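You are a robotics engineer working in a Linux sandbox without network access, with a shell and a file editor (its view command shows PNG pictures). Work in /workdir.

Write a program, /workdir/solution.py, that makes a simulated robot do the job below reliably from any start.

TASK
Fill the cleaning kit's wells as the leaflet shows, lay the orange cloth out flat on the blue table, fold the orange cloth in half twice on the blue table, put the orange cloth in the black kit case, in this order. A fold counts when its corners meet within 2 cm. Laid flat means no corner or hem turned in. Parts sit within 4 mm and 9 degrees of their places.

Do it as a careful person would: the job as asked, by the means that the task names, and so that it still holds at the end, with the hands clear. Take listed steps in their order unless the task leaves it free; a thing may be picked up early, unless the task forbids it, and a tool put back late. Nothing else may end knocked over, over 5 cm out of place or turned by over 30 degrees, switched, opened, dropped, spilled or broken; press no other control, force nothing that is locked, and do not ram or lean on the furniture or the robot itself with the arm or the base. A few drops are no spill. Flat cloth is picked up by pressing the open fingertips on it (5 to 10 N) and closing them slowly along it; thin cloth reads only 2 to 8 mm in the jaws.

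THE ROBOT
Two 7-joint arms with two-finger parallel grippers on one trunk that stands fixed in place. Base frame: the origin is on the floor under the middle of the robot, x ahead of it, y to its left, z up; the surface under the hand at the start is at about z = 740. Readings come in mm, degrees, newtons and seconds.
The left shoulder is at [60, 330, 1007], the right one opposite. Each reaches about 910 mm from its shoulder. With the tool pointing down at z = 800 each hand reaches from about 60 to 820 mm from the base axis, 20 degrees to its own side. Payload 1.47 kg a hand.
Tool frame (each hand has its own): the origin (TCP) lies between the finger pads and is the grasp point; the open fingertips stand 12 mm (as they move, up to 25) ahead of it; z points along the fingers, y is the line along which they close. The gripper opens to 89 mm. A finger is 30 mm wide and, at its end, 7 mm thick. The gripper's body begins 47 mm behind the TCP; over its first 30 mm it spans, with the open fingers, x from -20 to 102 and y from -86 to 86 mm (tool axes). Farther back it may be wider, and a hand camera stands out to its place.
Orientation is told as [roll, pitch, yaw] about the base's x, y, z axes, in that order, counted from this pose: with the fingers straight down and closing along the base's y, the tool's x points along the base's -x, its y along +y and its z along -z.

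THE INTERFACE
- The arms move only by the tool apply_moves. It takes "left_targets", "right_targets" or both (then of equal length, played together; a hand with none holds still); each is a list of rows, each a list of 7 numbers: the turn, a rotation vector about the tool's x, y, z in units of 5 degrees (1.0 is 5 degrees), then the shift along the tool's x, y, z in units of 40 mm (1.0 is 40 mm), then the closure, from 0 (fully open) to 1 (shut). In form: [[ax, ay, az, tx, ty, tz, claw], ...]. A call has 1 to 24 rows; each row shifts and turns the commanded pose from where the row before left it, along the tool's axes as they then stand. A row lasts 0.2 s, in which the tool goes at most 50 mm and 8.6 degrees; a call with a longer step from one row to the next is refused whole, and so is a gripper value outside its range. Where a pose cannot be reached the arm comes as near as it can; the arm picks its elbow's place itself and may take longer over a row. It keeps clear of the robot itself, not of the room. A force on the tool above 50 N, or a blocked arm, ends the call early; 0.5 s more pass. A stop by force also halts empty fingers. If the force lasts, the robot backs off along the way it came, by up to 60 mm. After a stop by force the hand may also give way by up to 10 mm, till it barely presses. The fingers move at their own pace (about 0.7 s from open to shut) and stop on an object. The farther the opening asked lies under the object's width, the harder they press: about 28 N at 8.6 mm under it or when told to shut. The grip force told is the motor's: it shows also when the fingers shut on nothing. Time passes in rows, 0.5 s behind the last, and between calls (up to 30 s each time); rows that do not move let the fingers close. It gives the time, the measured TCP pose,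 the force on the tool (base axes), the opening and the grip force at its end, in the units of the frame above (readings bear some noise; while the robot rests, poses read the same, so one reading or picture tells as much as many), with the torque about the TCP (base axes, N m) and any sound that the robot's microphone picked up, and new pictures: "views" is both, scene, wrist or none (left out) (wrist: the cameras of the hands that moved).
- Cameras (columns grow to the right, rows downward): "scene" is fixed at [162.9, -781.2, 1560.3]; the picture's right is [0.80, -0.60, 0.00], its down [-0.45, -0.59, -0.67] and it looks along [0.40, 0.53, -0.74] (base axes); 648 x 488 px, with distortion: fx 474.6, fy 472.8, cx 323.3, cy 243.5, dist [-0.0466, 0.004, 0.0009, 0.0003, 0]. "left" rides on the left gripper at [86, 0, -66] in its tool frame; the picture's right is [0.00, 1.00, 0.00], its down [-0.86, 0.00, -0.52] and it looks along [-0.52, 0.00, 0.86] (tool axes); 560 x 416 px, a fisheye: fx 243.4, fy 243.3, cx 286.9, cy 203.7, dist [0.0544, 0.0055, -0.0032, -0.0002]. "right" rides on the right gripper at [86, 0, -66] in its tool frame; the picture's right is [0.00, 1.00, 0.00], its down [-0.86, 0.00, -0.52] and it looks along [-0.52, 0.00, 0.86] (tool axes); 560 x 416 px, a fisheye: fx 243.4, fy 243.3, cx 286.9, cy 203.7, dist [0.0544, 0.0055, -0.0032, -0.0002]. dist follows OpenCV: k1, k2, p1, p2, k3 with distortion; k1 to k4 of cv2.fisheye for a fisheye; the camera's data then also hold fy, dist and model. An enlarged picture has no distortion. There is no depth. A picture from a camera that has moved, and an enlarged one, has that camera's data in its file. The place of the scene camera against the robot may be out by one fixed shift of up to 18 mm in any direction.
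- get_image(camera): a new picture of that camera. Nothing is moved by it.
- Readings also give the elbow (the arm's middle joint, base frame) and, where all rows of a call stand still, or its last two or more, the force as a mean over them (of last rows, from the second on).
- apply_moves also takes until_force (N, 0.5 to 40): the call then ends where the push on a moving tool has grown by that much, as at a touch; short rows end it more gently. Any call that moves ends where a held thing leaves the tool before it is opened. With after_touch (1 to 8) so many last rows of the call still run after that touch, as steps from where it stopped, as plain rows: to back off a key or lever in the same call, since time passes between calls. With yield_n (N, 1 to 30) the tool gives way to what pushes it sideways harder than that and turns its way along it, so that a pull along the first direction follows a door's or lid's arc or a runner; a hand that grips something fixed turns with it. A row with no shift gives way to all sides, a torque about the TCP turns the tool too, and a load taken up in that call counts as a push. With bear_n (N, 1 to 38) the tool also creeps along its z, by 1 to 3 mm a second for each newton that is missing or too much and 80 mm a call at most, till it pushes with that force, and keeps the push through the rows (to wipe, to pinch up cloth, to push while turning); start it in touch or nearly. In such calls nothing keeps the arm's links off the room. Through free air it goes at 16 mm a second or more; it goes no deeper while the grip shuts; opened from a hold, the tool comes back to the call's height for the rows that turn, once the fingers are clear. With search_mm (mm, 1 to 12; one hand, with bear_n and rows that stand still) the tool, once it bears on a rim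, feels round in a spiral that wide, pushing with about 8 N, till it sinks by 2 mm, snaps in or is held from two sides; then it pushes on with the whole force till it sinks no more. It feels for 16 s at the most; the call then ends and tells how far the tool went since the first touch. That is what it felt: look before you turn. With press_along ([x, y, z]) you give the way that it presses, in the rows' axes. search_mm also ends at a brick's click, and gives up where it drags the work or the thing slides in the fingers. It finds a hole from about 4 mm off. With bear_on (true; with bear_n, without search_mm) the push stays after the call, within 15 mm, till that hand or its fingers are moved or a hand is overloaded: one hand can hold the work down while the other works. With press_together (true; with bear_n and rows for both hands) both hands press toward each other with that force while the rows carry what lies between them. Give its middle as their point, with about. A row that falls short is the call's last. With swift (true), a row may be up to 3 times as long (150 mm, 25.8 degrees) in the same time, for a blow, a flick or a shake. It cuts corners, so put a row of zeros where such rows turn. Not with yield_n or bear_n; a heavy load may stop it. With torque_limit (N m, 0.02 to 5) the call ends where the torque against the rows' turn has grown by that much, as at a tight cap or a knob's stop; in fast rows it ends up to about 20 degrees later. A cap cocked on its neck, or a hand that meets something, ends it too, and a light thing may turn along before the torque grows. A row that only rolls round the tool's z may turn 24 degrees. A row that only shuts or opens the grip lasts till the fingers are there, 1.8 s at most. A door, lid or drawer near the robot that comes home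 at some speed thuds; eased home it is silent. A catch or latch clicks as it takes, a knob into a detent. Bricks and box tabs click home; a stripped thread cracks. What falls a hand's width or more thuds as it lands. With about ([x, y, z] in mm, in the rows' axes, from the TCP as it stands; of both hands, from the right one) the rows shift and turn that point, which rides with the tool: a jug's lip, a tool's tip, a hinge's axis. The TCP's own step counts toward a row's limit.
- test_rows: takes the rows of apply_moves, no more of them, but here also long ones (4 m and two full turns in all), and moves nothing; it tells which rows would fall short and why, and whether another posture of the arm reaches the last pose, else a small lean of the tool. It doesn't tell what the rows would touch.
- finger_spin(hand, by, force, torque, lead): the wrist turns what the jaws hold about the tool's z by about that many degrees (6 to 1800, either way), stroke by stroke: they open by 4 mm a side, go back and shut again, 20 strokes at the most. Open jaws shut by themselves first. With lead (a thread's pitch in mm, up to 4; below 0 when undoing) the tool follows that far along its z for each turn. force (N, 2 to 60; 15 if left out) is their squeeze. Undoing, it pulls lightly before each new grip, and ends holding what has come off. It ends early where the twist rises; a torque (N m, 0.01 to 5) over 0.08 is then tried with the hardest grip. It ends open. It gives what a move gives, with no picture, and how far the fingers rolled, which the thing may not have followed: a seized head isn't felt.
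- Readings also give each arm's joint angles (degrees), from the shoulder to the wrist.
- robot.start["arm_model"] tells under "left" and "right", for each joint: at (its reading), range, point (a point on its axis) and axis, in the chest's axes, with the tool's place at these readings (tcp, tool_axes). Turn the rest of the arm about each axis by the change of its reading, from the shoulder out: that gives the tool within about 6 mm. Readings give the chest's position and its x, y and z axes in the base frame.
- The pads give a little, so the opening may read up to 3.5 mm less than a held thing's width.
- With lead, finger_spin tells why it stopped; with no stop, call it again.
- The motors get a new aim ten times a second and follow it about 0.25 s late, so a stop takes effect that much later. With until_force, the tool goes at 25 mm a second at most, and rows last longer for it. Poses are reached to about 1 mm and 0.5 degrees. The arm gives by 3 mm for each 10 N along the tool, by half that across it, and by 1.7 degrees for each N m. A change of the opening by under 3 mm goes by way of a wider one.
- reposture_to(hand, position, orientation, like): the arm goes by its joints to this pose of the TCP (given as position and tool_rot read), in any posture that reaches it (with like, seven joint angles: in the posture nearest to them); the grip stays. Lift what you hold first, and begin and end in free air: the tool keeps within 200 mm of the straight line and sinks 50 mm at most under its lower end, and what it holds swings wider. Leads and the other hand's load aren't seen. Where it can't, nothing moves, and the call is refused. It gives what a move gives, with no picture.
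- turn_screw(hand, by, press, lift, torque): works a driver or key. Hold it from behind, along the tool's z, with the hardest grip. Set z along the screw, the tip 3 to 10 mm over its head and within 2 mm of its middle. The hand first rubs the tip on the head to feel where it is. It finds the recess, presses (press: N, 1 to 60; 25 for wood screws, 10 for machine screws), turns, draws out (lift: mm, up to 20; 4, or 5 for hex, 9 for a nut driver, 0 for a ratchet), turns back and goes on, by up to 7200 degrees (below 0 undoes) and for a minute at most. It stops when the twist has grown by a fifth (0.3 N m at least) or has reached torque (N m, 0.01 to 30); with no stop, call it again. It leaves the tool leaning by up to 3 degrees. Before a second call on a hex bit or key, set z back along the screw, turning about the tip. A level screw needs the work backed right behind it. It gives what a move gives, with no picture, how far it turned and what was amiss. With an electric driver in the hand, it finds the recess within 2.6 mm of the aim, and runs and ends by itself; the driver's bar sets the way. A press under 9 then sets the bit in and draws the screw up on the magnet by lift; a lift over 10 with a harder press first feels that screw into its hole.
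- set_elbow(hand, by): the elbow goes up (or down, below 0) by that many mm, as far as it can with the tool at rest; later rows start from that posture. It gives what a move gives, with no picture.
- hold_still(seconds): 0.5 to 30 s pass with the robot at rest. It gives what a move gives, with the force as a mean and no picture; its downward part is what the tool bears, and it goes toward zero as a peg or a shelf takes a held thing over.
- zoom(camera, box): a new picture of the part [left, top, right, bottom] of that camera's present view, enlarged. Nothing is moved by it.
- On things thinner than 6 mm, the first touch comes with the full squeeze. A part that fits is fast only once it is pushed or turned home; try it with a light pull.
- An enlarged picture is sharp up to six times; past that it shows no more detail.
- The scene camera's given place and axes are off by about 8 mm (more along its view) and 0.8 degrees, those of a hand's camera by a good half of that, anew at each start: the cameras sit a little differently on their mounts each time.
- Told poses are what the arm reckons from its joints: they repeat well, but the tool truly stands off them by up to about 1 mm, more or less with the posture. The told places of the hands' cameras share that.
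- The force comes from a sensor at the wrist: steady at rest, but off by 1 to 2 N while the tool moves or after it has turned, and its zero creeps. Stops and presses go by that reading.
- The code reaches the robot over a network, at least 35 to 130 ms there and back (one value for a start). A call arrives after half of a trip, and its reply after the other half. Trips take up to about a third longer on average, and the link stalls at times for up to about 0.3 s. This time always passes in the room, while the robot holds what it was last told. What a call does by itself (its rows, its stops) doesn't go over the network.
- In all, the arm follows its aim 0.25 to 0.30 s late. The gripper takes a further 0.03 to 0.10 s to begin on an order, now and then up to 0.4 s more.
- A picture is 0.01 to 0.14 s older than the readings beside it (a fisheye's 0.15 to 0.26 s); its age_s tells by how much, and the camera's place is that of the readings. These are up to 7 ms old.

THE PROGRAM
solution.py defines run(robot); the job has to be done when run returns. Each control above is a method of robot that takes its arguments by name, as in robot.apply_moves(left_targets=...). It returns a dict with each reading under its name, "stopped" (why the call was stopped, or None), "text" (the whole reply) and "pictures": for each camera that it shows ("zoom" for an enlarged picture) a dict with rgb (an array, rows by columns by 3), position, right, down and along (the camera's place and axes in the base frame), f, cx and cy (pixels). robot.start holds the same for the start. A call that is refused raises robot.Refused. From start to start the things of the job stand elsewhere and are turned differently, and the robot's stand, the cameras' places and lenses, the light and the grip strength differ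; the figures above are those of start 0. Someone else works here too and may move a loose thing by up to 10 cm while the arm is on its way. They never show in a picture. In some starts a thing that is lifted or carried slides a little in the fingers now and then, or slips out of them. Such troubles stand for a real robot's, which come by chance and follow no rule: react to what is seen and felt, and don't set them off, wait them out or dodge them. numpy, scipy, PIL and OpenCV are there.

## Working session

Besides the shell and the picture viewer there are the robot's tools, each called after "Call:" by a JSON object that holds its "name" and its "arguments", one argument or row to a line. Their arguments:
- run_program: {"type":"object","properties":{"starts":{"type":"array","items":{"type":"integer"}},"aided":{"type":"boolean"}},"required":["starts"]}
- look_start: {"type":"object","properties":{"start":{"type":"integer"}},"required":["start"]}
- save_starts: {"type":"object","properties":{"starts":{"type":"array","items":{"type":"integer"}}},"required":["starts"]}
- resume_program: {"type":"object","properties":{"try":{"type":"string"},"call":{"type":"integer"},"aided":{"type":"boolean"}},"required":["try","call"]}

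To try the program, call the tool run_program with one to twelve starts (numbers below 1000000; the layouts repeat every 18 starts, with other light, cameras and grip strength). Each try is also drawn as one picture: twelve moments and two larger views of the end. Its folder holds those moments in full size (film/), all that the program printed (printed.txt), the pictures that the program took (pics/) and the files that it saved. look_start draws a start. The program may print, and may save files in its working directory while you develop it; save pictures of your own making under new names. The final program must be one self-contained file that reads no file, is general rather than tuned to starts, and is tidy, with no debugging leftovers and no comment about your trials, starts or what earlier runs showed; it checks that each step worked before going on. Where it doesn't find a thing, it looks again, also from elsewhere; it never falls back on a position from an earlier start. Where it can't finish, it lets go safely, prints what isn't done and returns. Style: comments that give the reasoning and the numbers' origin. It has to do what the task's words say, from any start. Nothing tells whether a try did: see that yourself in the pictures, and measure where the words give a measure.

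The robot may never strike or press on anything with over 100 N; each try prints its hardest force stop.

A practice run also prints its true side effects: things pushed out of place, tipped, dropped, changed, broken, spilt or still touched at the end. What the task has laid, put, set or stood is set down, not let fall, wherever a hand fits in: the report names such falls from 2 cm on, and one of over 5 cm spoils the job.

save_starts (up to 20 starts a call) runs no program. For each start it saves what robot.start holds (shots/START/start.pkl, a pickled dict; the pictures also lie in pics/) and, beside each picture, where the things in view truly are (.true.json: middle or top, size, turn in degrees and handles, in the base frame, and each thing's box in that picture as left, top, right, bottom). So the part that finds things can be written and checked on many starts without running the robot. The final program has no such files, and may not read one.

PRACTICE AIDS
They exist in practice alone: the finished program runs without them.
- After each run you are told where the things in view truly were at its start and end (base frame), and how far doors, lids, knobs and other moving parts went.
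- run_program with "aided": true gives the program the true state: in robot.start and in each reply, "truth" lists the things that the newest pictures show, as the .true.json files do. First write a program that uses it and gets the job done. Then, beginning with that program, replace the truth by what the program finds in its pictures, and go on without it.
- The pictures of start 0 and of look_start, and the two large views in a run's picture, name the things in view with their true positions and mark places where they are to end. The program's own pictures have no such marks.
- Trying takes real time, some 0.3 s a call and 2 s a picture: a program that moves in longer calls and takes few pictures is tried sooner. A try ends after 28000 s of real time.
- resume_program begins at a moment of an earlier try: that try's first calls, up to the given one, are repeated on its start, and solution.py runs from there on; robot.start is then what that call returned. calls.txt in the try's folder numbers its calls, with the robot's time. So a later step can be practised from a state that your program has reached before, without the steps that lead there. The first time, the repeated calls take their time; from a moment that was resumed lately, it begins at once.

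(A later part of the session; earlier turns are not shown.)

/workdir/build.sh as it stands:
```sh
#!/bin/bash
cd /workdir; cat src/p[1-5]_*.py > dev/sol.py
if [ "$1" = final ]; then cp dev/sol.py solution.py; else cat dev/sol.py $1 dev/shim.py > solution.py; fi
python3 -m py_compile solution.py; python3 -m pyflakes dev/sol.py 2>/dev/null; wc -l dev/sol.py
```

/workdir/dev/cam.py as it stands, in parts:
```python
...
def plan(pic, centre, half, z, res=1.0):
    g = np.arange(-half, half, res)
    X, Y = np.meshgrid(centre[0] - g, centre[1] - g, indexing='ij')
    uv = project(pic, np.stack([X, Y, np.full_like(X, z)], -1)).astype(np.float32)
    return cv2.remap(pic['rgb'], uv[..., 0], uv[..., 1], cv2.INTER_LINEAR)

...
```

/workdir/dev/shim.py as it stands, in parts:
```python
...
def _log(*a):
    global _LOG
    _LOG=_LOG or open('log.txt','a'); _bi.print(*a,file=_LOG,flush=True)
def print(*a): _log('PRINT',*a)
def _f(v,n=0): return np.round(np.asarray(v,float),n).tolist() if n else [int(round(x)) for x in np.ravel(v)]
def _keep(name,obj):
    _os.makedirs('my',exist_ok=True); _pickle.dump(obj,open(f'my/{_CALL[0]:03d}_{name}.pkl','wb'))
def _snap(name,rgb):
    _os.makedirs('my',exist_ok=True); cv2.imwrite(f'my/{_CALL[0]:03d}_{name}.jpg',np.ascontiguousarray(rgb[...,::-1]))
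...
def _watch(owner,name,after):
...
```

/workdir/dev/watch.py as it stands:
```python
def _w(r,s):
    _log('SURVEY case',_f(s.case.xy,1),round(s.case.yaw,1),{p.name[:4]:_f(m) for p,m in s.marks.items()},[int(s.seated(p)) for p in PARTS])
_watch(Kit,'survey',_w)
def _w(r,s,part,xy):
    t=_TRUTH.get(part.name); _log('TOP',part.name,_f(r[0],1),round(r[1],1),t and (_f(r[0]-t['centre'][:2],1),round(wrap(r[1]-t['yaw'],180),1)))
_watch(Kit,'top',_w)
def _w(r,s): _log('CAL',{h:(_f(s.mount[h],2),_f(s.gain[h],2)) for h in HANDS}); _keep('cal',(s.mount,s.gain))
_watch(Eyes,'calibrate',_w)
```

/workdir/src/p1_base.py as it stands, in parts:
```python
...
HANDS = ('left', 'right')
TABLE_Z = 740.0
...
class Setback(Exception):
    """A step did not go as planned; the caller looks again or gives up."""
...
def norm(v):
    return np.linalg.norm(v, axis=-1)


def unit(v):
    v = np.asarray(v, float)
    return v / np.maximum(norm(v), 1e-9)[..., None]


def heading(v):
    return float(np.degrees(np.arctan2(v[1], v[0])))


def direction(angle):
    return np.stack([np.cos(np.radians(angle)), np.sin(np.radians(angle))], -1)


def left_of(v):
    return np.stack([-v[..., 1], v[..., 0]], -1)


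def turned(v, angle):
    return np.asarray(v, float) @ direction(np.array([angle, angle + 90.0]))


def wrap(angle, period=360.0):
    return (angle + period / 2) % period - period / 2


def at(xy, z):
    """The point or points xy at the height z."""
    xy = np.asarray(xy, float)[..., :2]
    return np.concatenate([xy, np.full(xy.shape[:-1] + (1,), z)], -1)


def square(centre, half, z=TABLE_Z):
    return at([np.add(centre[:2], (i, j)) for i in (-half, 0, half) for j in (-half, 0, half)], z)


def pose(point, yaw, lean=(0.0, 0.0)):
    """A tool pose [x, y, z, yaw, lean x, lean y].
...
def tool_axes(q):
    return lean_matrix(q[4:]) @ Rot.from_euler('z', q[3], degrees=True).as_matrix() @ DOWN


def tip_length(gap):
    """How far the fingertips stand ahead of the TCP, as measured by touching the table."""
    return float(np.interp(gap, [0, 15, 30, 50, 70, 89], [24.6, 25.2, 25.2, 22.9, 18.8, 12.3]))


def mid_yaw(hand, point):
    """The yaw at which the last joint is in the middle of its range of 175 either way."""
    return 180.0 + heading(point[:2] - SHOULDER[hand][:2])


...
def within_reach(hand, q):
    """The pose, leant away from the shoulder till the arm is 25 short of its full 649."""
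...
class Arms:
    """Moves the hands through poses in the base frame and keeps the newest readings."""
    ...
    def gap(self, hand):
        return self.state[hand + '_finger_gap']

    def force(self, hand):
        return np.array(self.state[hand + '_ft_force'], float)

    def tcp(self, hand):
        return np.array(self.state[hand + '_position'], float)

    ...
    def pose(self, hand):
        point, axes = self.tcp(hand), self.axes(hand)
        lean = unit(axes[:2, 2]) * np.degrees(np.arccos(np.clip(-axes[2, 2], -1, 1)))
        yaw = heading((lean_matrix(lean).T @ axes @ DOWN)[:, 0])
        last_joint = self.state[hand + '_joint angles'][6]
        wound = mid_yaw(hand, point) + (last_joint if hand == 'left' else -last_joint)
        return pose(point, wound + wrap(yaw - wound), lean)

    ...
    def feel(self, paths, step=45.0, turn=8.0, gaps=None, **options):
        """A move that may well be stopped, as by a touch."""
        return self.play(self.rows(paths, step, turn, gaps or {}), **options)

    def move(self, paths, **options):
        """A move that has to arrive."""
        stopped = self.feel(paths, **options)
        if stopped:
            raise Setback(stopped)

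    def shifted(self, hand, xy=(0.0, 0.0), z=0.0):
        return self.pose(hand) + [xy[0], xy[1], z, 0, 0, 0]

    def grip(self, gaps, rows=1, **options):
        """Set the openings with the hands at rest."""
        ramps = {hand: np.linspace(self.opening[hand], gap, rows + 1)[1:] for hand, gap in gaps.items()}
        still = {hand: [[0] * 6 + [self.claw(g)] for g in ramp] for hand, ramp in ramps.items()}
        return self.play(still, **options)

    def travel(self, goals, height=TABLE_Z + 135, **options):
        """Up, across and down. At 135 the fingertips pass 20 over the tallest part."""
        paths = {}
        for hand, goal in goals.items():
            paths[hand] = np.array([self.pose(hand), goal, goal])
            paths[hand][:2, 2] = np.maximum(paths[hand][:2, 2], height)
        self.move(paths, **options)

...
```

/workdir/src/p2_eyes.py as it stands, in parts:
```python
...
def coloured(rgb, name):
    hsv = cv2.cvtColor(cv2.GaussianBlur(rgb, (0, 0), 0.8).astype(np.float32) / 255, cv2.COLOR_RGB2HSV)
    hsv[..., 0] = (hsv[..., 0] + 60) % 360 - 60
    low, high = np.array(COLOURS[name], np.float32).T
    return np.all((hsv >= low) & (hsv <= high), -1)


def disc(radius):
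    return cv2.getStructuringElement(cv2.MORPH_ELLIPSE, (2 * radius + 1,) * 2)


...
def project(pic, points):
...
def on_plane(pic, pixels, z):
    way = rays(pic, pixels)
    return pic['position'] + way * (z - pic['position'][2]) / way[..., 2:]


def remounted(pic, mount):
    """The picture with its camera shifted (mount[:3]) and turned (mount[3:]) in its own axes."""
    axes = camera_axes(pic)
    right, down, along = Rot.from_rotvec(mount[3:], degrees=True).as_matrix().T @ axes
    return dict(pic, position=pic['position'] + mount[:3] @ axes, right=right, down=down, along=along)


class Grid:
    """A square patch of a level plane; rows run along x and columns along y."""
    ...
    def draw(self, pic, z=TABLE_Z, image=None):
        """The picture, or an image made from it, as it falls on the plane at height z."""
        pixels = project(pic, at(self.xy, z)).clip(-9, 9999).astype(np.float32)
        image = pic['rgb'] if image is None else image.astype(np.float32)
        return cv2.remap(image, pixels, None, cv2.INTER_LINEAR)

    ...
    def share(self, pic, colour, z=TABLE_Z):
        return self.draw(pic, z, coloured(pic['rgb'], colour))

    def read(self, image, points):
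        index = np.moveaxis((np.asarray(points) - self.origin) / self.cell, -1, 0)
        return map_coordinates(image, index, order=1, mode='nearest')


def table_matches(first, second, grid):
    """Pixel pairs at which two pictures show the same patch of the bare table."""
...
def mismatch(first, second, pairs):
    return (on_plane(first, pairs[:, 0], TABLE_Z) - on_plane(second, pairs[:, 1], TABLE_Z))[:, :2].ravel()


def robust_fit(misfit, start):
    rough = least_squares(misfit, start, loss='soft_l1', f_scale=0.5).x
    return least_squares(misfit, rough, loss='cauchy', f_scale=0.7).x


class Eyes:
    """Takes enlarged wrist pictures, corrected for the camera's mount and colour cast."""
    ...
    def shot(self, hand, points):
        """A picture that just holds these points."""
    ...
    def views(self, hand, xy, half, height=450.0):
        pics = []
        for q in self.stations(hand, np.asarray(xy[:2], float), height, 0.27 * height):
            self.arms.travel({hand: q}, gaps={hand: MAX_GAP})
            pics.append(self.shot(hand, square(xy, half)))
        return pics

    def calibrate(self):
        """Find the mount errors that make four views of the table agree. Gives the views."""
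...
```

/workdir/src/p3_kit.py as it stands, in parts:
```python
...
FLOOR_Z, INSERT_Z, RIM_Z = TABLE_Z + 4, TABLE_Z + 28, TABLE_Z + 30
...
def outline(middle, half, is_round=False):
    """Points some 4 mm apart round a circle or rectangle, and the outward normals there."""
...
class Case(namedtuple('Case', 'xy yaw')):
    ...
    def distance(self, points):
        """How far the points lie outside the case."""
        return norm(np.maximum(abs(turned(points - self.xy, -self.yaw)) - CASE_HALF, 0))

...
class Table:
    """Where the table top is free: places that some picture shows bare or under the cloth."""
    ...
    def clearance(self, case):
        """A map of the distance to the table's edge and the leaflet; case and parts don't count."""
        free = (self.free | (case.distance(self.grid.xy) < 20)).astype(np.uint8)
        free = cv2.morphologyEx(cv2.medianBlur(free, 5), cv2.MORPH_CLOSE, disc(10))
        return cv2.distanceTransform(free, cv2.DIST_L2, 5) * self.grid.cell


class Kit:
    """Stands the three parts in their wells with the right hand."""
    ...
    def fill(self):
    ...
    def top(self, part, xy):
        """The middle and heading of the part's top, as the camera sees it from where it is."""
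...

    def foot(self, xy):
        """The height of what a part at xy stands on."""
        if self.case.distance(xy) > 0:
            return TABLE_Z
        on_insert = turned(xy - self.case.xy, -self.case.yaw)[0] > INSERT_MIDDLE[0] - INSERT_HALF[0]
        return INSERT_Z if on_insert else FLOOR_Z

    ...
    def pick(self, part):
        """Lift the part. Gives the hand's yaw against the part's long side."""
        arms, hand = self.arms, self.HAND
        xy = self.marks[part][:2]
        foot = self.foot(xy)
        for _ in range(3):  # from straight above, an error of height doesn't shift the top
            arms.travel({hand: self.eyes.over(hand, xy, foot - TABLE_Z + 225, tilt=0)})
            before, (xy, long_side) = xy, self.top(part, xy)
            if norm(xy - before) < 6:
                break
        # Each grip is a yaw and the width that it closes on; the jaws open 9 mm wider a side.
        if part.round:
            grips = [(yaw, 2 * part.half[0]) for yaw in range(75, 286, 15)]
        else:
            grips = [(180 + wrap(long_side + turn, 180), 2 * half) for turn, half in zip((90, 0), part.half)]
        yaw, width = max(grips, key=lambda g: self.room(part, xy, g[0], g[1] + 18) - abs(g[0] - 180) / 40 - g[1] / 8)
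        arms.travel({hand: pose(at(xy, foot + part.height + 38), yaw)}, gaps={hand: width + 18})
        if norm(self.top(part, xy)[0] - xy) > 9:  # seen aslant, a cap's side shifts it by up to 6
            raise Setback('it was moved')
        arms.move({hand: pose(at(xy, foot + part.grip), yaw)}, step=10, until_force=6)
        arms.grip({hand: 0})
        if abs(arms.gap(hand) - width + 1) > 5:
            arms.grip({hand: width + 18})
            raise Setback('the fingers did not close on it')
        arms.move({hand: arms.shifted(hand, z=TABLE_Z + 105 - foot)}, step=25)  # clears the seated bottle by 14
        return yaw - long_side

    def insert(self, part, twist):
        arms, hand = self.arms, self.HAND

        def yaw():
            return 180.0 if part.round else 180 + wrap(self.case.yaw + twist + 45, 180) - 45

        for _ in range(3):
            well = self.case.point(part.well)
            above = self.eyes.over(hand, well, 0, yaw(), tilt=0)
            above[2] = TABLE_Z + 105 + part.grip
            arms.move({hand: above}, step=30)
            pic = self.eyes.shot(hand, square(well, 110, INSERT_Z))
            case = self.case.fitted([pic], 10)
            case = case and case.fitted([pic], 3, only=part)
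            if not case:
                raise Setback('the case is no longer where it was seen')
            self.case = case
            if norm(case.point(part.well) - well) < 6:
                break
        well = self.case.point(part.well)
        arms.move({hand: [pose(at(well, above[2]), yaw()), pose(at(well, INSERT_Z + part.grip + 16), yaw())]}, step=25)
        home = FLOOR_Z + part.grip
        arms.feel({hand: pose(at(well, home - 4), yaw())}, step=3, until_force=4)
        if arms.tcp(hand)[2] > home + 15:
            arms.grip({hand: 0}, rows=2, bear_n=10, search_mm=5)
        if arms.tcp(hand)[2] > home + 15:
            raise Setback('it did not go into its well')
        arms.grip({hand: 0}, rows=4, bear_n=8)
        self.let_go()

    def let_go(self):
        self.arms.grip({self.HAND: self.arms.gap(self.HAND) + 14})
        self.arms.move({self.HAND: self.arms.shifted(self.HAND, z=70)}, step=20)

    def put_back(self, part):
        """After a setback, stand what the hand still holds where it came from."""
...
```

View /workdir/pics/a.png

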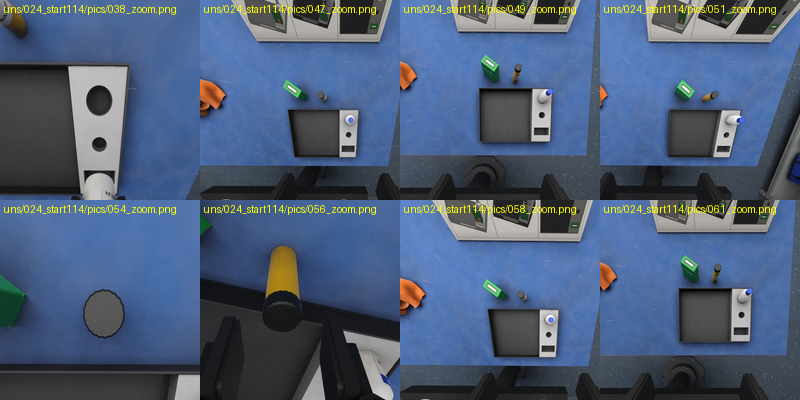

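```bash
cd /workdir && python3 - <<'E'
import re
p='src/p3_kit.py'; s=open(p).read()
s=s.replace("""        if norm(self.top(part, xy)[0] - xy) > 9:  # seen aslant, a cap's side shifts it by up to 6
""","""        if not self.still_there(part, xy):
""")
s=s.replace('''    def foot(self, xy):''','''    def still_there(self, part, xy):
        """Whether the part's colour shows where it should, and hardly anywhere else near by."""
        levels = (self.foot(xy), self.foot(xy) + part.height)
        pic = self.eyes.shot(self.HAND, np.vstack([square(xy, 45, z) for z in levels]))
        ring = outline(xy, [norm(part.half)], True)[0]
        hull = cv2.convexHull(project(pic, np.vstack([at(ring, z) for z in levels])).astype(np.int32))
        mask = coloured(pic['rgb'], part.mark)
        inside = cv2.fillConvexPoly(np.zeros(mask.shape, np.uint8), hull, 1) & mask
        return inside.mean() > max(0.003, 0.7 * mask.mean())

    def foot(self, xy):''')
old=s[s.index("        home = FLOOR_Z + part.grip\n"):s.index("    def let_go")]
s=s.replace(old,'''        home = FLOOR_Z + part.grip
        for _ in range(8):
            free = arms.torque(hand)
            arms.feel({hand: pose(at(well, home - 12), yaw())}, step=3, until_force=4)
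            arms.grip({hand: 0}, rows=4, bear_n=7)
            if arms.tcp(hand)[2] < home + 12:
                return self.let_go()
            # It stands on the rim. The torque tells on which side, and the play is about 1.5 mm.
            contact = left_of((arms.torque(hand) - free)[:2])
            well = well - 1.3 * unit(contact)
            arms.move({hand: pose(at(well, arms.tcp(hand)[2] + 6), yaw())})
        raise Setback('it did not go into its well')

''')
open(p,'w').write(s)
p='src/p1_base.py'; s=open(p).read()
s=s.replace('''    def force(self, hand):
        return np.array(self.state[hand + '_ft_force'], float)
''','''    def torque(self, hand):
        return np.array(self.state[hand + '_torque'], float)
''')
open(p,'w').write(s)
E
sed -i "s/F{_f(r\[h+'_ft_force'\])}\"/F{_f(r[h+'_ft_force'])}\"+(str(r[h+'_torque']) if 'insert' in who else '')/" dev/shim.py
cat > src/p4_cloth.py <<'E'


# ------------------------------------------------------------------------ seeing the cloth

SIDE = 297.0  # of the square cloth, measured lying flat

# A place to pinch: a point of the outline, the way into the cloth, and how good it looks (0 to 1).
Spot = namedtuple('Spot', 'xy inward quality', defaults=[1.0])


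def bell(value, width):
    return np.exp(-0.5 * (value / width) ** 2)


def aligned(pics, grid):
    """Shift each camera so that the bare table coincides: postures leave errors of up to 3 mm."""
    matches = [(i, j, table_matches(pics[i], pics[j], grid)) for i, j in combinations(range(len(pics)), 2)]

    def moved(shifts):
        return [remounted(pic, shift) for pic, shift in zip(pics, shifts.reshape(-1, 6))]

    def misfit(shifts):
        now = moved(shifts)
        prior = shifts.reshape(-1, 6) / [3, 3, 3, 0.5, 0.5, 0.5]
        return np.concatenate([mismatch(now[i], now[j], pairs) for i, j, pairs in matches] + [prior.ravel()])

    return moved(robust_fit(misfit, np.zeros(6 * len(pics))))


def largest_patch(mask):
    contours, _ = cv2.findContours(mask.astype(np.uint8), cv2.RETR_EXTERNAL, cv2.CHAIN_APPROX_NONE)
    return max(contours, key=cv2.contourArea, default=None)


def evenly(loop):
    """A closed curve resampled to points 1 mm apart in plan."""
    loop = np.vstack([loop, loop[:1]])
    run_length = np.append(0, np.cumsum(norm(np.diff(loop[:, :2], axis=0))))
    return np.column_stack([np.interp(np.arange(run_length[-1]), run_length, column) for column in loop.T])


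class Shape:
    """The cloth's outline, anticlockwise, with each point's height over the table."""

    def __init__(self, pics, grid):
        depths = []  # for each picture, how deep each place on the table lies in the cloth's silhouette
        for pic in pics:
            contour = largest_patch(grid.share(pic, 'orange') > 0.5)
            mask = cv2.drawContours(np.zeros(grid.xy.shape[:2], np.uint8), [contour], 0, 1, -1)
            inner, outer = (cv2.distanceTransform(m, cv2.DIST_L2, 5) for m in (mask, 1 - mask))
            depths.append(cv2.GaussianBlur(inner - outer - mask + 0.5, (0, 0), 1))
        loop = evenly(gaussian_filter1d(grid.point(contour[:, 0, ::-1]), 1.2, axis=0, mode='wrap'))
        # A point's height is the one at which it lies on the other silhouettes' edges too.
        heights = np.arange(-3, 70, 0.5)
        pixels = project(pics[-1], at(loop, TABLE_Z))
        trials = np.array([on_plane(pics[-1], pixels, TABLE_Z + height) for height in heights])
        misses = sum(np.minimum(abs(grid.read(depth, on_plane(pic, project(pic, trials), TABLE_Z)[..., :2]) - 0.5), 8)
                     for pic, depth in zip(pics[:-1], depths))
        best = (gaussian_filter1d(misses, 3, axis=1, mode='wrap') + 0.02 * heights[:, None]).argmin(0)
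        height = gaussian_filter1d(heights[best], 1.5, mode='wrap')
        points = evenly(on_plane(pics[-1], pixels, TABLE_Z + height[:, None]))
        self.xy, self.height = points[:, :2], points[:, 2] - TABLE_Z
        self.polygon = self.xy.astype(np.float32)
        moments = cv2.moments(self.polygon)
        self.area = moments['m00']
        self.middle = np.array([moments['m10'], moments['m01']]) / self.area

    def depth(self, xy):
        return cv2.pointPolygonTest(self.polygon, (float(xy[0]), float(xy[1])), True)

    def bend(self, near, far):
        """At every point: the inner angle between the stretches near to far mm before and
        after it, their bisector, and how much they stray from straight lines."""
        def ahead(count):
            return np.roll(self.xy, -count, 0)

        ways = [unit(ahead(sign * far) - ahead(sign * near)) for sign in (1, -1)]
        stray = [abs(np.sum((ahead(sign * count) - ahead(sign * near)) * left_of(way), 1))
                 for sign, way in zip((1, -1), ways) for count in range(near, far, 2)]
        first, second = (np.degrees(np.arctan2(way[:, 1], way[:, 0])) for way in ways)
        angle = (second - first) % 360
        return angle, direction(first + angle / 2), np.max(stray, 0)

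    def peaks(self, quality, inward, apart):
        spots, quality = [], quality.copy()
        while quality.max() > 0.002:
            i = quality.argmax()
            spots.append(Spot(self.xy[i], inward[i], quality[i]))
            quality[np.arange(i - apart, i + apart) % len(quality)] = 0
        return spots

    def corners(self):
        """Likely corners: sharp right angles between straight edges that lie on the table."""
        angle, inward, stray = self.bend(4, 34)
        wide, _, _ = self.bend(18, 45)
        sharp, _, _ = self.bend(0, 12)
        low = bell(np.maximum(np.minimum(np.roll(self.height, 32), np.roll(self.height, -32)) - 3, 0), 8)
        quality = np.maximum(bell(angle - 90, 15), 0.7 * bell(wide - 90, 12)) * bell(stray, 5) * (0.15 + 0.85 * low)
        return self.peaks(quality * bell(np.maximum(sharp - 90, 0), 45), inward, 45)

    def hems(self):
        """Likely places on a single hem. A fold stands some 4 mm high, a hem 1."""
        angle, inward, stray = self.bend(0, 22)
        low = bell(np.maximum(gaussian_filter1d(self.height, 10, mode='wrap') - 1.5, 0), 2)
        return self.peaks(bell(angle - 180, 15) * bell(stray, 2) * low, inward, 25)

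    def quad(self):
        """Where the four best straight edges meet: far left, near left, near right, far right."""
        corners = cv2.boxPoints(cv2.minAreaRect(self.polygon)).astype(float)
        corners = np.array(sorted(corners, key=lambda c: heading(c - self.middle) % 360))
        for _ in range(2):
            lines = []
            for a, b in zip(corners, np.roll(corners, -1, 0)):
                probes = a + np.outer(np.linspace(0.14, 0.86, 30), b - a)
                nearest = self.polygon[norm(self.xy - probes[:, None]).argmin(1)]
                way, point = cv2.fitLine(nearest, cv2.DIST_HUBER, 0, 0.01, 0.01).reshape(2, 2)
                lines.append([*left_of(way), left_of(way) @ point])
            pairs = np.stack([np.roll(lines, 1, 0), lines], 1)
            corners = np.array([np.linalg.lstsq(pair[:, :2], pair[:, 2], rcond=None)[0] for pair in pairs], float)
        return corners

    def is_flat(self):
        corners = self.quad()
        sides = norm(corners - np.roll(corners, 1, 0))
        lacking = max(-self.depth(corner) for corner in corners)
        return self.area > 0.96 * SIDE ** 2 and sides.min() > SIDE - 10 and lacking < 14


# ---------------------------------------------------------------------- handling the cloth

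class Cloth:
    """Lays the cloth flat, folds it and stows it."""
    GAP = 55.0  # jaws before a pinch
    BITE = 38.0  # inner finger to hem; with less the cloth doesn't buckle up into the jaws
    SIDEWAYS = {'left': 1.0, 'right': -1.0}
    YAW = {'left': 270.0, 'right': 90.0}  # closing along x, with the cameras facing apart

    def __init__(self, arms, eyes, table, case, seen):
        self.arms, self.eyes, self.table, self.case = arms, eyes, table, case
        self.where = seen
        self.place = self.free_place()

    def free_place(self):
        """The middle of the free square nearest to the robot where the cloth can lie."""
        clear = (self.table.clearance(self.case) > 26) & (self.case.distance(self.table.grid.xy) > 60)
        cells = int(SIDE / self.table.grid.cell) | 1
        places = self.table.grid.xy[cv2.erode(clear.astype(np.uint8), np.ones((cells, cells))) > 0]
        places = places[places[:, 1] > self.case.xy[1] + SIDE]
        if not len(places):
            raise Setback('there is no room for the cloth on the table')
        return places[(places[:, 0] + 0.2 * abs(places[:, 1] - 60)).argmin()]

    def park(self, hand):
        goal = pose([400, self.SIDEWAYS[hand] * 480 + 100, 1020], self.YAW[hand])
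        if norm(self.arms.tcp(hand) - goal[:3]) > 20:
            self.arms.travel({hand: goal})

    def look(self, hand='left', half=270.0, height=450.0):
        """Find the cloth's outline, beginning where it was last."""
        self.park('right' if hand == 'left' else 'left')
        elsewhere = [self.place + (0, y) for y in (0, 280, -250)]
        for _ in range(6):
            pics = self.eyes.views(hand, self.where, half, height)
            grid = Grid(self.where, half + 60)
            found = [cloth_in(pic, grid) for pic in pics]
            if all(f and f[1] for f in found):
                shape = Shape(aligned(pics, grid), grid)
                self.where = shape.middle
                return shape
            if any(found):
                self.where = np.mean([f[0] for f in found if f], 0)
            elif elsewhere:
                self.where = elsewhere.pop(0)
            half, height = 330.0, 450.0
        raise Setback('the orange cloth is not to be seen')

    # ---- pinching and letting go

    def pinch(self, grips, lean=0.0, gap=GAP, bite=BITE):
        """Pinch at the spots; grips maps each hand to its spot and yaw.

        The inner finger pins the cloth and stays where it is, for it would drag all of the
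        cloth along. The outer one starts on the table and pushes the hem up into a ridge.
        """
        arms, goals = self.arms, {}
        for hand, (spot, yaw) in grips.items():
            tips = at(spot.xy + spot.inward * (bite - gap / 2), TABLE_Z + 12)
            goals[hand] = within_reach(hand, pose(tips + at(spot.inward * gap / 2, 25), yaw, lean * spot.inward))
            goals[hand] = within_reach(hand, pose(tips, yaw, goals[hand][4:]))
            goals[hand][:3] -= tool_axes(goals[hand])[:, 2] * tip_length(gap)
        arms.travel({hand: q + [0, 0, 20, 0, 0, 0] for hand, q in goals.items()}, gaps=dict.fromkeys(grips, gap))
        arms.move(goals, step=10)
        arms.grip(dict.fromkeys(grips, gap), rows=7, bear_n=5)
        arms.feel({hand: arms.shifted(hand, spot.inward * gap / 2) for hand, (spot, _) in grips.items()},
                  step=2.3, gaps=dict.fromkeys(grips, 0), bear_n=7)
        arms.grip(dict.fromkeys(grips, 0))
        self.check_hold(grips)

    def check_hold(self, hands):
        if min(self.arms.gap(hand) for hand in hands) < 0.7:  # one layer reads 1.6 or more
            raise Setback('the cloth is not in the fingers')

    def carry(self, paths, **options):
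        self.arms.move(paths, **options)
        self.check_hold(paths)

    def release(self, ways, stroke=28.0):
        """Let go of hems that were laid down going the given ways.

        The leading finger opens alone, so the hem falls forward. The pinch has creased it;
        the trailing finger strokes it outward and presses it down.
        """
        arms, gaps = self.arms, dict.fromkeys(ways, 46.0)
        arms.feel({hand: arms.shifted(hand, way * 23) for hand, way in ways.items()}, step=4, gaps=gaps)
        arms.grip(gaps)
        if stroke:
            arms.move({hand: arms.shifted(hand, way * stroke, -2) for hand, way in ways.items()}, step=6)
            arms.grip(gaps, rows=6, bear_n=6)
        arms.move({hand: arms.shifted(hand, z=60) for hand in ways}, step=20)

    def drop(self):
        """After a setback, lower what is still held onto the table and let go."""
        arms = self.arms
        hands = [hand for hand in HANDS if arms.opening[hand] < 1 and arms.gap(hand) > 0.7]
        if hands:
            arms.feel({hand: arms.shifted(hand, z=min(TABLE_Z + 65 - arms.tcp(hand)[2], 0)) for hand in hands}, step=25)
            self.where = arms.tcp(hands[0])[:2]
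        arms.grip({hand: max(arms.opening[hand], 46.0) for hand in HANDS})

    # ---- laying flat

    def lay_flat(self):
        tried = 'pair'
        for _ in range(7):
            shape = self.look()
            if shape.is_flat() and norm(shape.middle - self.place) < 60:
                return shape
            corners = shape.corners()
            good = [spot for spot in corners if spot.quality > 0.3]
            pair = self.best_pair(shape, good, good)
            if not pair and tried == 'one':
                pair = self.best_pair(shape, good, shape.hems())
            try:
                if pair:
                    tried = 'pair'
                    self.lay_by_two(pair)
                else:
                    tried = 'one'
                    self.lay_by_one(corners[0])
            except Setback as setback:
                print(f'laying the cloth flat: {setback}')
                self.drop()
        raise Setback('the cloth does not lie flat')

    def best_pair(self, shape, firsts, seconds):
        best, choice = 0.0, None
        for a in firsts:
            for b in seconds:
                for spots in permutations((a, b)):
                    across = spots[0].xy - spots[1].xy
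                    swing = wrap(heading(across) - 90)
                    if not 130 < norm(across) < SIDE + 12 or abs(swing) > 100:
                        continue
                    body = left_of(across) * np.sign(left_of(across) @ (shape.middle - a.xy))
                    score = a.quality * b.quality * bell(swing, 150) * (1 if body @ left_of(across) > 0 else 0.6)
                    score *= norm(across) / SIDE
                    grips, plans = {}, []
                    for hand, spot in zip(HANDS, spots):
                        twist = wrap(heading(spot.inward) - heading(body))
                        wanted = self.YAW[hand] + swing + (twist if abs(twist) < 120 else wrap(twist, 180))
                        middle = mid_yaw(hand, spot.xy)
                        if abs(wanted - middle) > 190:
                            wanted -= 180 * np.sign(wanted - middle)
                            score *= 0.5
                        yaw = np.clip(wanted, middle - 160, middle + 160)
                        grips[hand] = (spot._replace(inward=turned(spot.inward, yaw - wanted)), yaw)
                        score *= bell(norm(within_reach(hand, pose(at(spot.xy, TABLE_Z + 25), yaw))[4:]), 10)
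                        plans.append(spot.xy + 25 * spot.inward + turned([(0, 0), (0, 25), (0, -25), (-60, 0)], yaw))
                    if score > max(best, 0.01) and norm(plans[0][:, None] - plans[1]).min() > 125:
                        best, choice = score, grips
        return choice

    def lay_by_one(self, spot):
        """Hang the cloth from one corner and trail it along the table, which opens it to a kite."""
        arms, hand = self.arms, 'left'
        middle = mid_yaw(hand, spot.xy)
        yaw = middle + wrap(heading(spot.inward) - 90 - middle, 180)
        self.pinch({hand: (spot, yaw)})
        yaw = 180.0
        x, y = self.place + (20, 0)
        self.carry({hand: [arms.shifted(hand, z=150), pose([x, y + 330, TABLE_Z + 450], yaw)]}, step=35)
        self.carry({hand: [pose([x, y - 10, TABLE_Z + 90], yaw), pose([x, y - 130, TABLE_Z + 35], yaw)]}, step=30)
        self.where = np.array([x, y + 35])
        self.release({hand: np.array([0.0, -1.0])})

    def lay_by_two(self, grips):
        """Hang the cloth from two points, pull them apart and trail it toward the robot."""
        arms = self.arms
        self.pinch(grips)
        near, y = self.place - (SIDE / 2, 0)

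        def abreast(width, *stops):
            return {hand: [pose([near + x, y + self.SIDEWAYS[hand] * width / 2, TABLE_Z + z], self.YAW[hand])
                           for x, z in stops] for hand in HANDS}

        def width():
            return norm(arms.tcp('left') - arms.tcp('right'))

        self.carry({hand: arms.shifted(hand, z=140) for hand in HANDS}, step=30)
        self.carry(abreast(width(), (200, 350)), step=30)
        arms.feel(abreast(400, (200, 350)), step=8, until_force=3)
        self.check_hold(HANDS)
        taut = width() - 6
        self.carry(abreast(taut, (350, 340)), step=30)
        self.carry(abreast(taut, (110, 70), (self.BITE, 35)), step=25)
        self.where = self.place
        self.release(dict.fromkeys(HANDS, np.array([-1.0, 0.0])))


def cloth_in(pic, grid):
    """The middle of the cloth as the picture shows it and whether all of it is in view, or None."""
    contour = largest_patch(grid.share(pic, 'orange') > 0.5)
    if contour is None or cv2.contourArea(contour) * grid.cell ** 2 < 2000:
        return None
    rows, cols = contour[:, 0, ::-1].T
    in_view = cv2.erode(grid.seen(pic).astype(np.uint8), disc(3), borderValue=0)
    points = grid.xy[rows, cols]
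    return (points.min(0) + points.max(0)) / 2, bool(in_view[rows, cols].all())
E
cat > src/p5_run.py <<'E'


def run(robot):
    arms = Arms(robot)
    eyes = Eyes(arms)
    pics = eyes.calibrate()
    table = Table(pics['left'] + pics['right'])
    kit = Kit(arms, eyes, table)
    kit.fill()
    seen = [cloth_in(pic, table.grid) for pic in pics['left']]
    cloth = Cloth(arms, eyes, table, kit.case, np.mean([s[0] for s in seen if s], 0))
    cloth.lay_flat()
E
cat >> dev/watch.py <<'E'
_sys.path.insert(0,'/workdir/dev')
exec(open('/workdir/dev/draw.py').read(),globals())
def _w(r,s,pics,grid):
    t=_TRUTH.get('orange cloth'); _keep('shape',(pics,grid.xy[len(grid.xy)//2,len(grid.xy)//2].copy(),len(grid.xy)//2,t))
    _snap('shape',draw_shape(s,pics,t))
    K=np.array(t['own_corners'])[:,:2] if t else np.zeros((4,2)); q=s.quad()
    _log('SHAPE area %.3f'%(s.area/SIDE**2),t and t['lies_open'],'corners',[(_f(c.xy),round(c.quality,2).item(),int(norm(K-c.xy).argmin()),int(norm(K-c.xy).min())) for c in s.corners()[:5]],'sides',_f(norm(q-np.roll(q,1,0))),'lack',_f([-s.depth(c) for c in q]))
_watch(Shape,'__init__',_w)
def _w(r,s,*a): _log('PLACE',s.place)
_watch(Cloth,'__init__',_w)
E
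cat > dev/draw.py <<'E'
def draw_shape(s,pics,t,half=240):
    c=(s.xy.min(0)+s.xy.max(0))/2; g=Grid(c,half); im=np.ascontiguousarray(g.draw(pics[-1])[::-1,::-1])
    def px(p): return (int(round(c[1]+half-p[1])),int(round(c[0]+half-p[0])))
    for p,h in zip(s.xy[::2],s.height[::2]):
        cv2.circle(im,px(p),1,(0,255,0) if h<2.5 else (255,255,0) if h<5 else (255,0,0) if h<12 else (255,0,255),-1)
    for k in s.corners()[:5]:
        if k.quality>0.05:
            cv2.line(im,px(k.xy),px(k.xy+k.inward*38),(0,0,0),1); cv2.putText(im,'%d'%(k.quality*100),px(k.xy-k.inward*18+[-5,10]),0,0.55,(0,0,0),2)
    if t:
        for i,k in enumerate(t['own_corners']):
            cv2.circle(im,px(k),5,(255,255,255),1); cv2.putText(im,str(i),px(np.array(k[:2])+[4,-6]),0,0.5,(255,255,255),1)
    return im
E
./build.sh
```

```text
1052 dev/sol.py
```

Call:
{"name": "run_program", "arguments": {
  "starts": [109,110,114,119],
  "aided": true
}}

```text
start 109: the program crashed; ended at 408 s after 227 calls; force stops 4, the hardest at 55 N; side effects: kit case tipped; kit cloth is still touched; picture: runs/025_start109/film.png
truly, at the start (base frame, mm): solvent bottle middle [537.0, -41.0, 784.0], turned 46.0 degrees; swab tube middle [670.0, -228.0, 781.0], turned -96.0 degrees; reel cleaner middle [629.0, -166.0, 776.0], turned -54.0 degrees; orange cloth middle [458.0, 291.0, 760.0], its own corners [[374.0, 351.0, 745.0], [448.0, 292.0, 741.0], [411.0, 231.0, 757.0], [523.0, 401.0, 741.0]], 26% lying open; blue table top [630.0, 50.0, 740.0], turned -90.0 degrees; black kit case top [440.0, -204.0, 744.0], turned -90.0 degrees; black kit case middle [440.0, -240.0, 755.0], turned -90.0 degrees
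truly, at the end (base frame, mm): solvent bottle middle [510.0, 174.0, 784.0], turned -48.0 degrees; swab tube middle [449.0, 162.0, 782.0], turned 40.0 degrees; reel cleaner middle [388.0, 156.0, 779.0], turned 97.0 degrees; orange cloth middle [497.0, 157.0, 826.0], its own corners [[369.0, 163.0, 827.0], [480.0, 173.0, 833.0], [540.0, 242.0, 746.0], [561.0, 105.0, 829.0]], 25% lying open; blue table top [630.0, 50.0, 740.0], turned -90.0 degrees; black kit case top [464.0, 22.0, 794.0], turned 97.0 degrees; black kit case middle [460.0, 59.0, 791.0], turned 97.0 degrees
Traceback (most recent call last):
  File "solution.py", line 1102, in run
    try: _run(_Spy(robot))
         ~~~~^^^^^^^^^^^^^
  File "solution.py", line 1052, in run
    cloth.lay_flat()
    ~~~~~~~~~~~~~~^^
  File "solution.py", line 965, in lay_flat
    raise Setback('the cloth does not lie flat')
<run_path>.Setback: the cloth does not lie flat

start 110: the program crashed; ended at 433 s after 239 calls; force stops 0; side effects: none; picture: runs/025_start110/film.png
truly, at the start (base frame, mm): solvent bottle middle [680.0, -24.0, 784.0], turned 11.0 degrees; swab tube middle [710.0, -333.0, 781.0], turned -45.0 degrees; reel cleaner middle [627.0, -67.0, 776.0], turned 90.0 degrees; orange cloth middle [570.0, 229.0, 762.0], its own corners [[528.0, 309.0, 748.0], [550.0, 232.0, 742.0], [522.0, 230.0, 758.0], [668.0, 296.0, 741.0]], 24% lying open; blue table top [680.0, 100.0, 740.0], turned -90.0 degrees; black kit case top [490.0, -154.0, 744.0], turned -90.0 degrees
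truly, at the end (base frame, mm): solvent bottle middle [550.0, -302.0, 787.0], turned -20.0 degrees; swab tube middle [490.0, -299.0, 785.0], turned 11.0 degrees; reel cleaner middle [428.0, -297.0, 780.0], turned 88.0 degrees; orange cloth middle [534.0, 168.0, 749.0], its own corners [[555.0, 204.0, 757.0], [510.0, 358.0, 741.0], [597.0, 133.0, 741.0], [541.0, -6.0, 766.0]], 56% lying open; blue table top [680.0, 100.0, 740.0], turned -90.0 degrees; black kit case top [494.0, -160.0, 744.0], turned -92.0 degrees; black kit case middle [493.0, -197.0, 755.0], turned -92.0 degrees; leaflet middle [875.0, -181.0, 873.0], turned -91.0 degrees
Traceback (most recent call last):
  File "solution.py", line 1102, in run
    try: _run(_Spy(robot))
         ~~~~^^^^^^^^^^^^^
  File "solution.py", line 1052, in run
    cloth.lay_flat()
    ~~~~~~~~~~~~~~^^
  File "solution.py", line 965, in lay_flat
    raise Setback('the cloth does not lie flat')
<run_path>.Setback: the cloth does not lie flat

start 114: the program crashed; ended at 442 s after 234 calls; force stops 0; side effects: none; picture: runs/025_start114/film.png
truly, at the start (base frame, mm): solvent bottle middle [772.0, -178.0, 784.0], turned -80.0 degrees; swab tube middle [632.0, -241.0, 781.0], turned -50.0 degrees; reel cleaner middle [650.0, -147.0, 776.0], turned -125.0 degrees; orange cloth middle [637.0, 254.0, 761.0], its own corners [[560.0, 306.0, 745.0], [633.0, 255.0, 741.0], [591.0, 197.0, 751.0], [675.0, 352.0, 741.0]], 26% lying open; blue table top [680.0, 50.0, 740.0], turned -90.0 degrees; black kit case top [490.0, -204.0, 744.0], turned -90.0 degrees; black kit case middle [490.0, -240.0, 755.0], turned -90.0 degrees
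truly, at the end (base frame, mm): solvent bottle middle [553.0, -346.0, 787.0], turned 168.0 degrees; swab tube middle [491.0, -347.0, 785.0], turned -65.0 degrees; reel cleaner middle [430.0, -345.0, 780.0], turned 89.0 degrees; orange cloth middle [521.0, 169.0, 746.0], its own corners [[511.0, -29.0, 752.0], [473.0, 225.0, 760.0], [517.0, 323.0, 749.0], [511.0, 177.0, 741.0]], 47% lying open; blue table top [680.0, 50.0, 740.0], turned -90.0 degrees; black kit case top [492.0, -208.0, 744.0], turned -91.0 degrees; black kit case middle [491.0, -244.0, 755.0], turned -91.0 degrees; leaflet middle [906.0, -230.0, 873.0], turned -90.0 degrees
Traceback (most recent call last):
  File "solution.py", line 1102, in run
    try: _run(_Spy(robot))
         ~~~~^^^^^^^^^^^^^
  File "solution.py", line 1052, in run
    cloth.lay_flat()
    ~~~~~~~~~~~~~~^^
  File "solution.py", line 965, in lay_flat
    raise Setback('the cloth does not lie flat')
<run_path>.Setback: the cloth does not lie flat

start 119: the program crashed; ended at 190 s after 165 calls; force stops 0; side effects: none; picture: runs/025_start119/film.png
truly, at the start (base frame, mm): solvent bottle middle [543.0, 54.0, 784.0], turned -87.0 degrees; swab tube middle [616.0, 94.0, 781.0], turned -34.0 degrees; reel cleaner middle [638.0, -83.0, 776.0], turned -155.0 degrees; orange cloth middle [465.0, 390.0, 759.0], its own corners [[398.0, 460.0, 741.0], [461.0, 399.0, 741.0], [403.0, 354.0, 751.0], [546.0, 485.0, 741.0]], 26% lying open; blue table top [580.0, 150.0, 740.0], turned -90.0 degrees; black kit case top [407.0, -246.0, 744.0], turned 1.0 degrees; black kit case middle [444.0, -245.0, 755.0], turned 1.0 degrees; leaflet middle [799.0, -99.0, 873.0], turned -88.0 degrees
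truly, at the end (base frame, mm): solvent bottle middle [545.0, -180.0, 787.0], turned -86.0 degrees; swab tube middle [616.0, 94.0, 781.0], turned -34.0 degrees; reel cleaner middle [638.0, -83.0, 776.0], turned -155.0 degrees; orange cloth middle [465.0, 390.0, 759.0], its own corners [[398.0, 460.0, 741.0], [461.0, 399.0, 741.0], [403.0, 354.0, 751.0], [546.0, 485.0, 741.0]], 26% lying open; blue table top [580.0, 150.0, 740.0], turned -90.0 degrees; black kit case top [407.0, -246.0, 744.0], turned 1.0 degrees; leaflet middle [799.0, -99.0, 873.0], turned -88.0 degrees; black kit case middle [444.0, -245.0, 755.0], turned 1.0 degrees
Traceback (most recent call last):
  File "solution.py", line 1102, in run
    try: _run(_Spy(robot))
         ~~~~^^^^^^^^^^^^^
  File "solution.py", line 1049, in run
    kit.fill()
    ~~~~~~~~^^
  File "solution.py", line 599, in fill
    raise Setback('not in its well: ' + ', '.join(part.name for part in missing))
<run_path>.Setback: not in its well: swab tube, reel cleaner
```

```bash
cd /workdir; for s in 109 110 114 119; do echo == $s; dev/L 025_start$s "PRINT|CRASH|WATCH|PLACE|SHAPE|Error" 200; done
```

```text
== 109
PLACE [454. 110.]
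SHAPE area 0.246 0.26 corners [([521, 398], 0.95, 3, 3), ([404, 366], 0.25, 0, 33), ([434, 194], 0.11, 2, 43), ([572, 332], 0.05, 3, 84), ([481, 361], 0.0, 3, 57)] sides [90, 180, 186, 192] lack [8, 9
SHAPE area 0.817 0.83 corners [([293, 177], 0.98, 0, 2), ([511, 348], 0.86, 1, 3), ([466, -43], 0.09, 3, 8), ([597, 233], 0.0, 2, 141), ([595, 61], 0.0, 2, 103)] sides [313, 327, 289, 203] lack [44, 4
SHAPE area 0.969 0.97 corners [([588, 264], 0.97, 2, 3), ([307, -36], 0.78, 0, 1), ([326, 252], 0.04, 1, 26), ([581, -27], 0.04, 3, 9)] sides [298, 288, 295, 295] lack [2, 19, 5, 21]
SHAPE area 0.523 0.55 corners [([530, 343], 0.67, 0, 1), ([466, -41], 0.65, 2, 1), ([573, 316], 0.06, 0, 52), ([365, 169], 0.04, 1, 41), ([413, 255], 0.0, 1, 57)] sides [449, 170, 159, 275] lack [50, 
SHAPE area 0.472 0.49 corners [([383, -104], 0.58, 2, 32), ([332, -103], 0.45, 2, 72), ([301, 232], 0.14, 0, 31), ([331, 242], 0.06, 0, 24), ([499, 60], 0.05, 1, 4)] sides [67, 265, 417, 245] lack [10
PRINT laying the cloth flat: stopped in row 11 (left hand): the force on the tool passed its limit at 50 N (the readings are from after the stop); the commanded pose is now the measured one
SHAPE area 0.373 0.12 corners [([187, 151], 0.3, 3, 224), ([274, 57], 0.28, 3, 235), ([418, 318], 0.22, 0, 7), ([421, 309], 0.08, 0, 11), ([374, 365], 0.06, 0, 67)] sides [333, 122, 271, 134] lack [14
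PRINT laying the cloth flat: the cloth is not in the fingers
SHAPE area 0.166 0.18 corners [([287, 289], 0.3, 3, 90), ([453, 276], 0.26, 1, 31), ([345, 375], 0.07, 2, 75), ([435, 338], 0.03, 0, 25)] sides [83, 114, 145, 192] lack [2, 13, 32, 19]
PRINT laying the cloth flat: stopped in row 19 (left hand): the force on the tool passed its limit at 50 N (the readings are from after the stop); the commanded pose is now the measured one
CRASH Traceback (most recent call last):
== 110
PLACE [506. 158.]
SHAPE area 0.229 0.24 corners [([666, 293], 0.97, 3, 3), ([532, 309], 0.25, 0, 3), ([532, 140], 0.21, 2, 90), ([675, 199], 0.13, 3, 97), ([572, 301], 0.04, 0, 44)] sides [76, 170, 191, 179] lack [1, 2
SHAPE area 0.594 0.62 corners [([399, 255], 0.96, 0, 1), ([527, 353], 0.4, 1, 26), ([525, 5], 0.18, 3, 2), ([653, 137], 0.14, 2, 90)] sides [264, 236, 266, 209] lack [40, 10, 32, 4]
SHAPE area 0.922 0.94 corners [([664, 203], 0.93, 1, 2), ([382, 286], 0.9, 0, 2), ([584, -56], 0.34, 2, 17), ([323, 30], 0.3, 3, 15)] sides [307, 293, 268, 283] lack [4, -1, 5, 33]
PRINT laying the cloth flat: the cloth is not in the fingers
SHAPE area 0.914 0.93 corners [([386, 288], 0.91, 0, 3), ([584, -55], 0.37, 2, 12), ([324, 30], 0.15, 3, 14), ([651, 184], 0.03, 1, 14)] sides [303, 293, 269, 282] lack [20, 0, 5, 30]
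SHAPE area 0.509 0.54 corners [([543, 406], 0.94, 2, 3), ([508, 3], 0.34, 0, 13), ([639, 298], 0.1, 3, 94), ([436, 307], 0.09, 1, 83), ([542, 17], 0.08, 0, 28)] sides [138, 139, 368, 354] lack [0, 10,
SHAPE area 0.546 0.57 corners [([531, -4], 0.85, 2, 0), ([527, 395], 0.82, 0, 2), ([421, 109], 0.13, 3, 130), ([628, 206], 0.1, 1, 56), ([595, 290], 0.03, 1, 81)] sides [256, 263, 357, 164] lack [8, 5
SHAPE area 0.565 0.59 corners [([570, 176], 0.18, 3, 27), ([387, 297], 0.09, 0, 21), ([453, -57], 0.09, 2, 18), ([365, -35], 0.04, 2, 71), ([365, 297], 0.02, 0, 15)] sides [228, 251, 369, 122] lack [1
CRASH Traceback (most recent call last):
== 114
PLACE [502. 110.]
SHAPE area 0.229 0.26 corners [([675, 351], 0.84, 3, 1), ([643, 152], 0.56, 2, 69), ([590, 325], 0.46, 0, 35), ([596, 187], 0.17, 2, 11), ([731, 285], 0.06, 3, 87)] sides [110, 164, 203, 155] lack [24
SHAPE area 0.662 0.7 corners [([371, 196], 0.98, 0, 1), ([554, 306], 0.69, 1, 42), ([653, 80], 0.06, 2, 88), ([519, -41], 0.06, 3, 0), ([619, 238], 0.0, 1, 67)] sides [263, 262, 290, 204] lack [40, 5,
SHAPE area 0.903 0.93 corners [([571, 314], 0.94, 2, 2), ([366, -33], 0.64, 0, 3), ([631, 38], 0.04, 3, 2), ([347, 237], 0.0, 1, 9)] sides [297, 286, 272, 289] lack [5, 29, 8, 18]
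SHAPE area 0.573 0.6 corners [([522, -49], 0.84, 2, 3), ([399, 203], 0.63, 1, 3), ([647, 201], 0.18, 3, 2), ([590, 299], 0.05, 0, 20), ([579, 320], 0.01, 0, 18)] sides [166, 208, 309, 285] lack [0, 10
SHAPE area 0.910 0.95 corners [([359, -26], 0.53, 2, 3), ([631, 263], 0.43, 0, 2), ([633, -20], 0.14, 3, 3), ([362, 233], 0.07, 1, 10)] sides [295, 291, 281, 272] lack [14, 20, -3, 15]
SHAPE area 0.448 0.48 corners [([531, -45], 0.87, 2, 4), ([518, 327], 0.83, 0, 1), ([471, 317], 0.48, 0, 48), ([584, 245], 0.12, 3, 71)] sides [326, 141, 369, 140] lack [52, 38, 36, 33]
SHAPE area 0.496 0.53 corners [([388, 261], 0.14, 0, 11), ([355, -72], 0.14, 2, 50), ([433, -102], 0.04, 2, 32), ([554, 86], 0.04, 1, 0), ([372, 238], 0.0, 0, 39)] sides [204, 251, 370, 110] lack [18,
CRASH Traceback (most recent call last):
== 119
PRINT swab tube: it was moved
PRINT swab tube: it was moved
PRINT swab tube: it was moved
PRINT swab tube: it was moved
PRINT swab tube: it was moved
PRINT swab tube: it was moved
PRINT swab tube: it was moved
PRINT swab tube: it was moved
PRINT swab tube: it was moved
PRINT swab tube: it was moved
PRINT swab tube: it was moved
CRASH Traceback (most recent call last):
```

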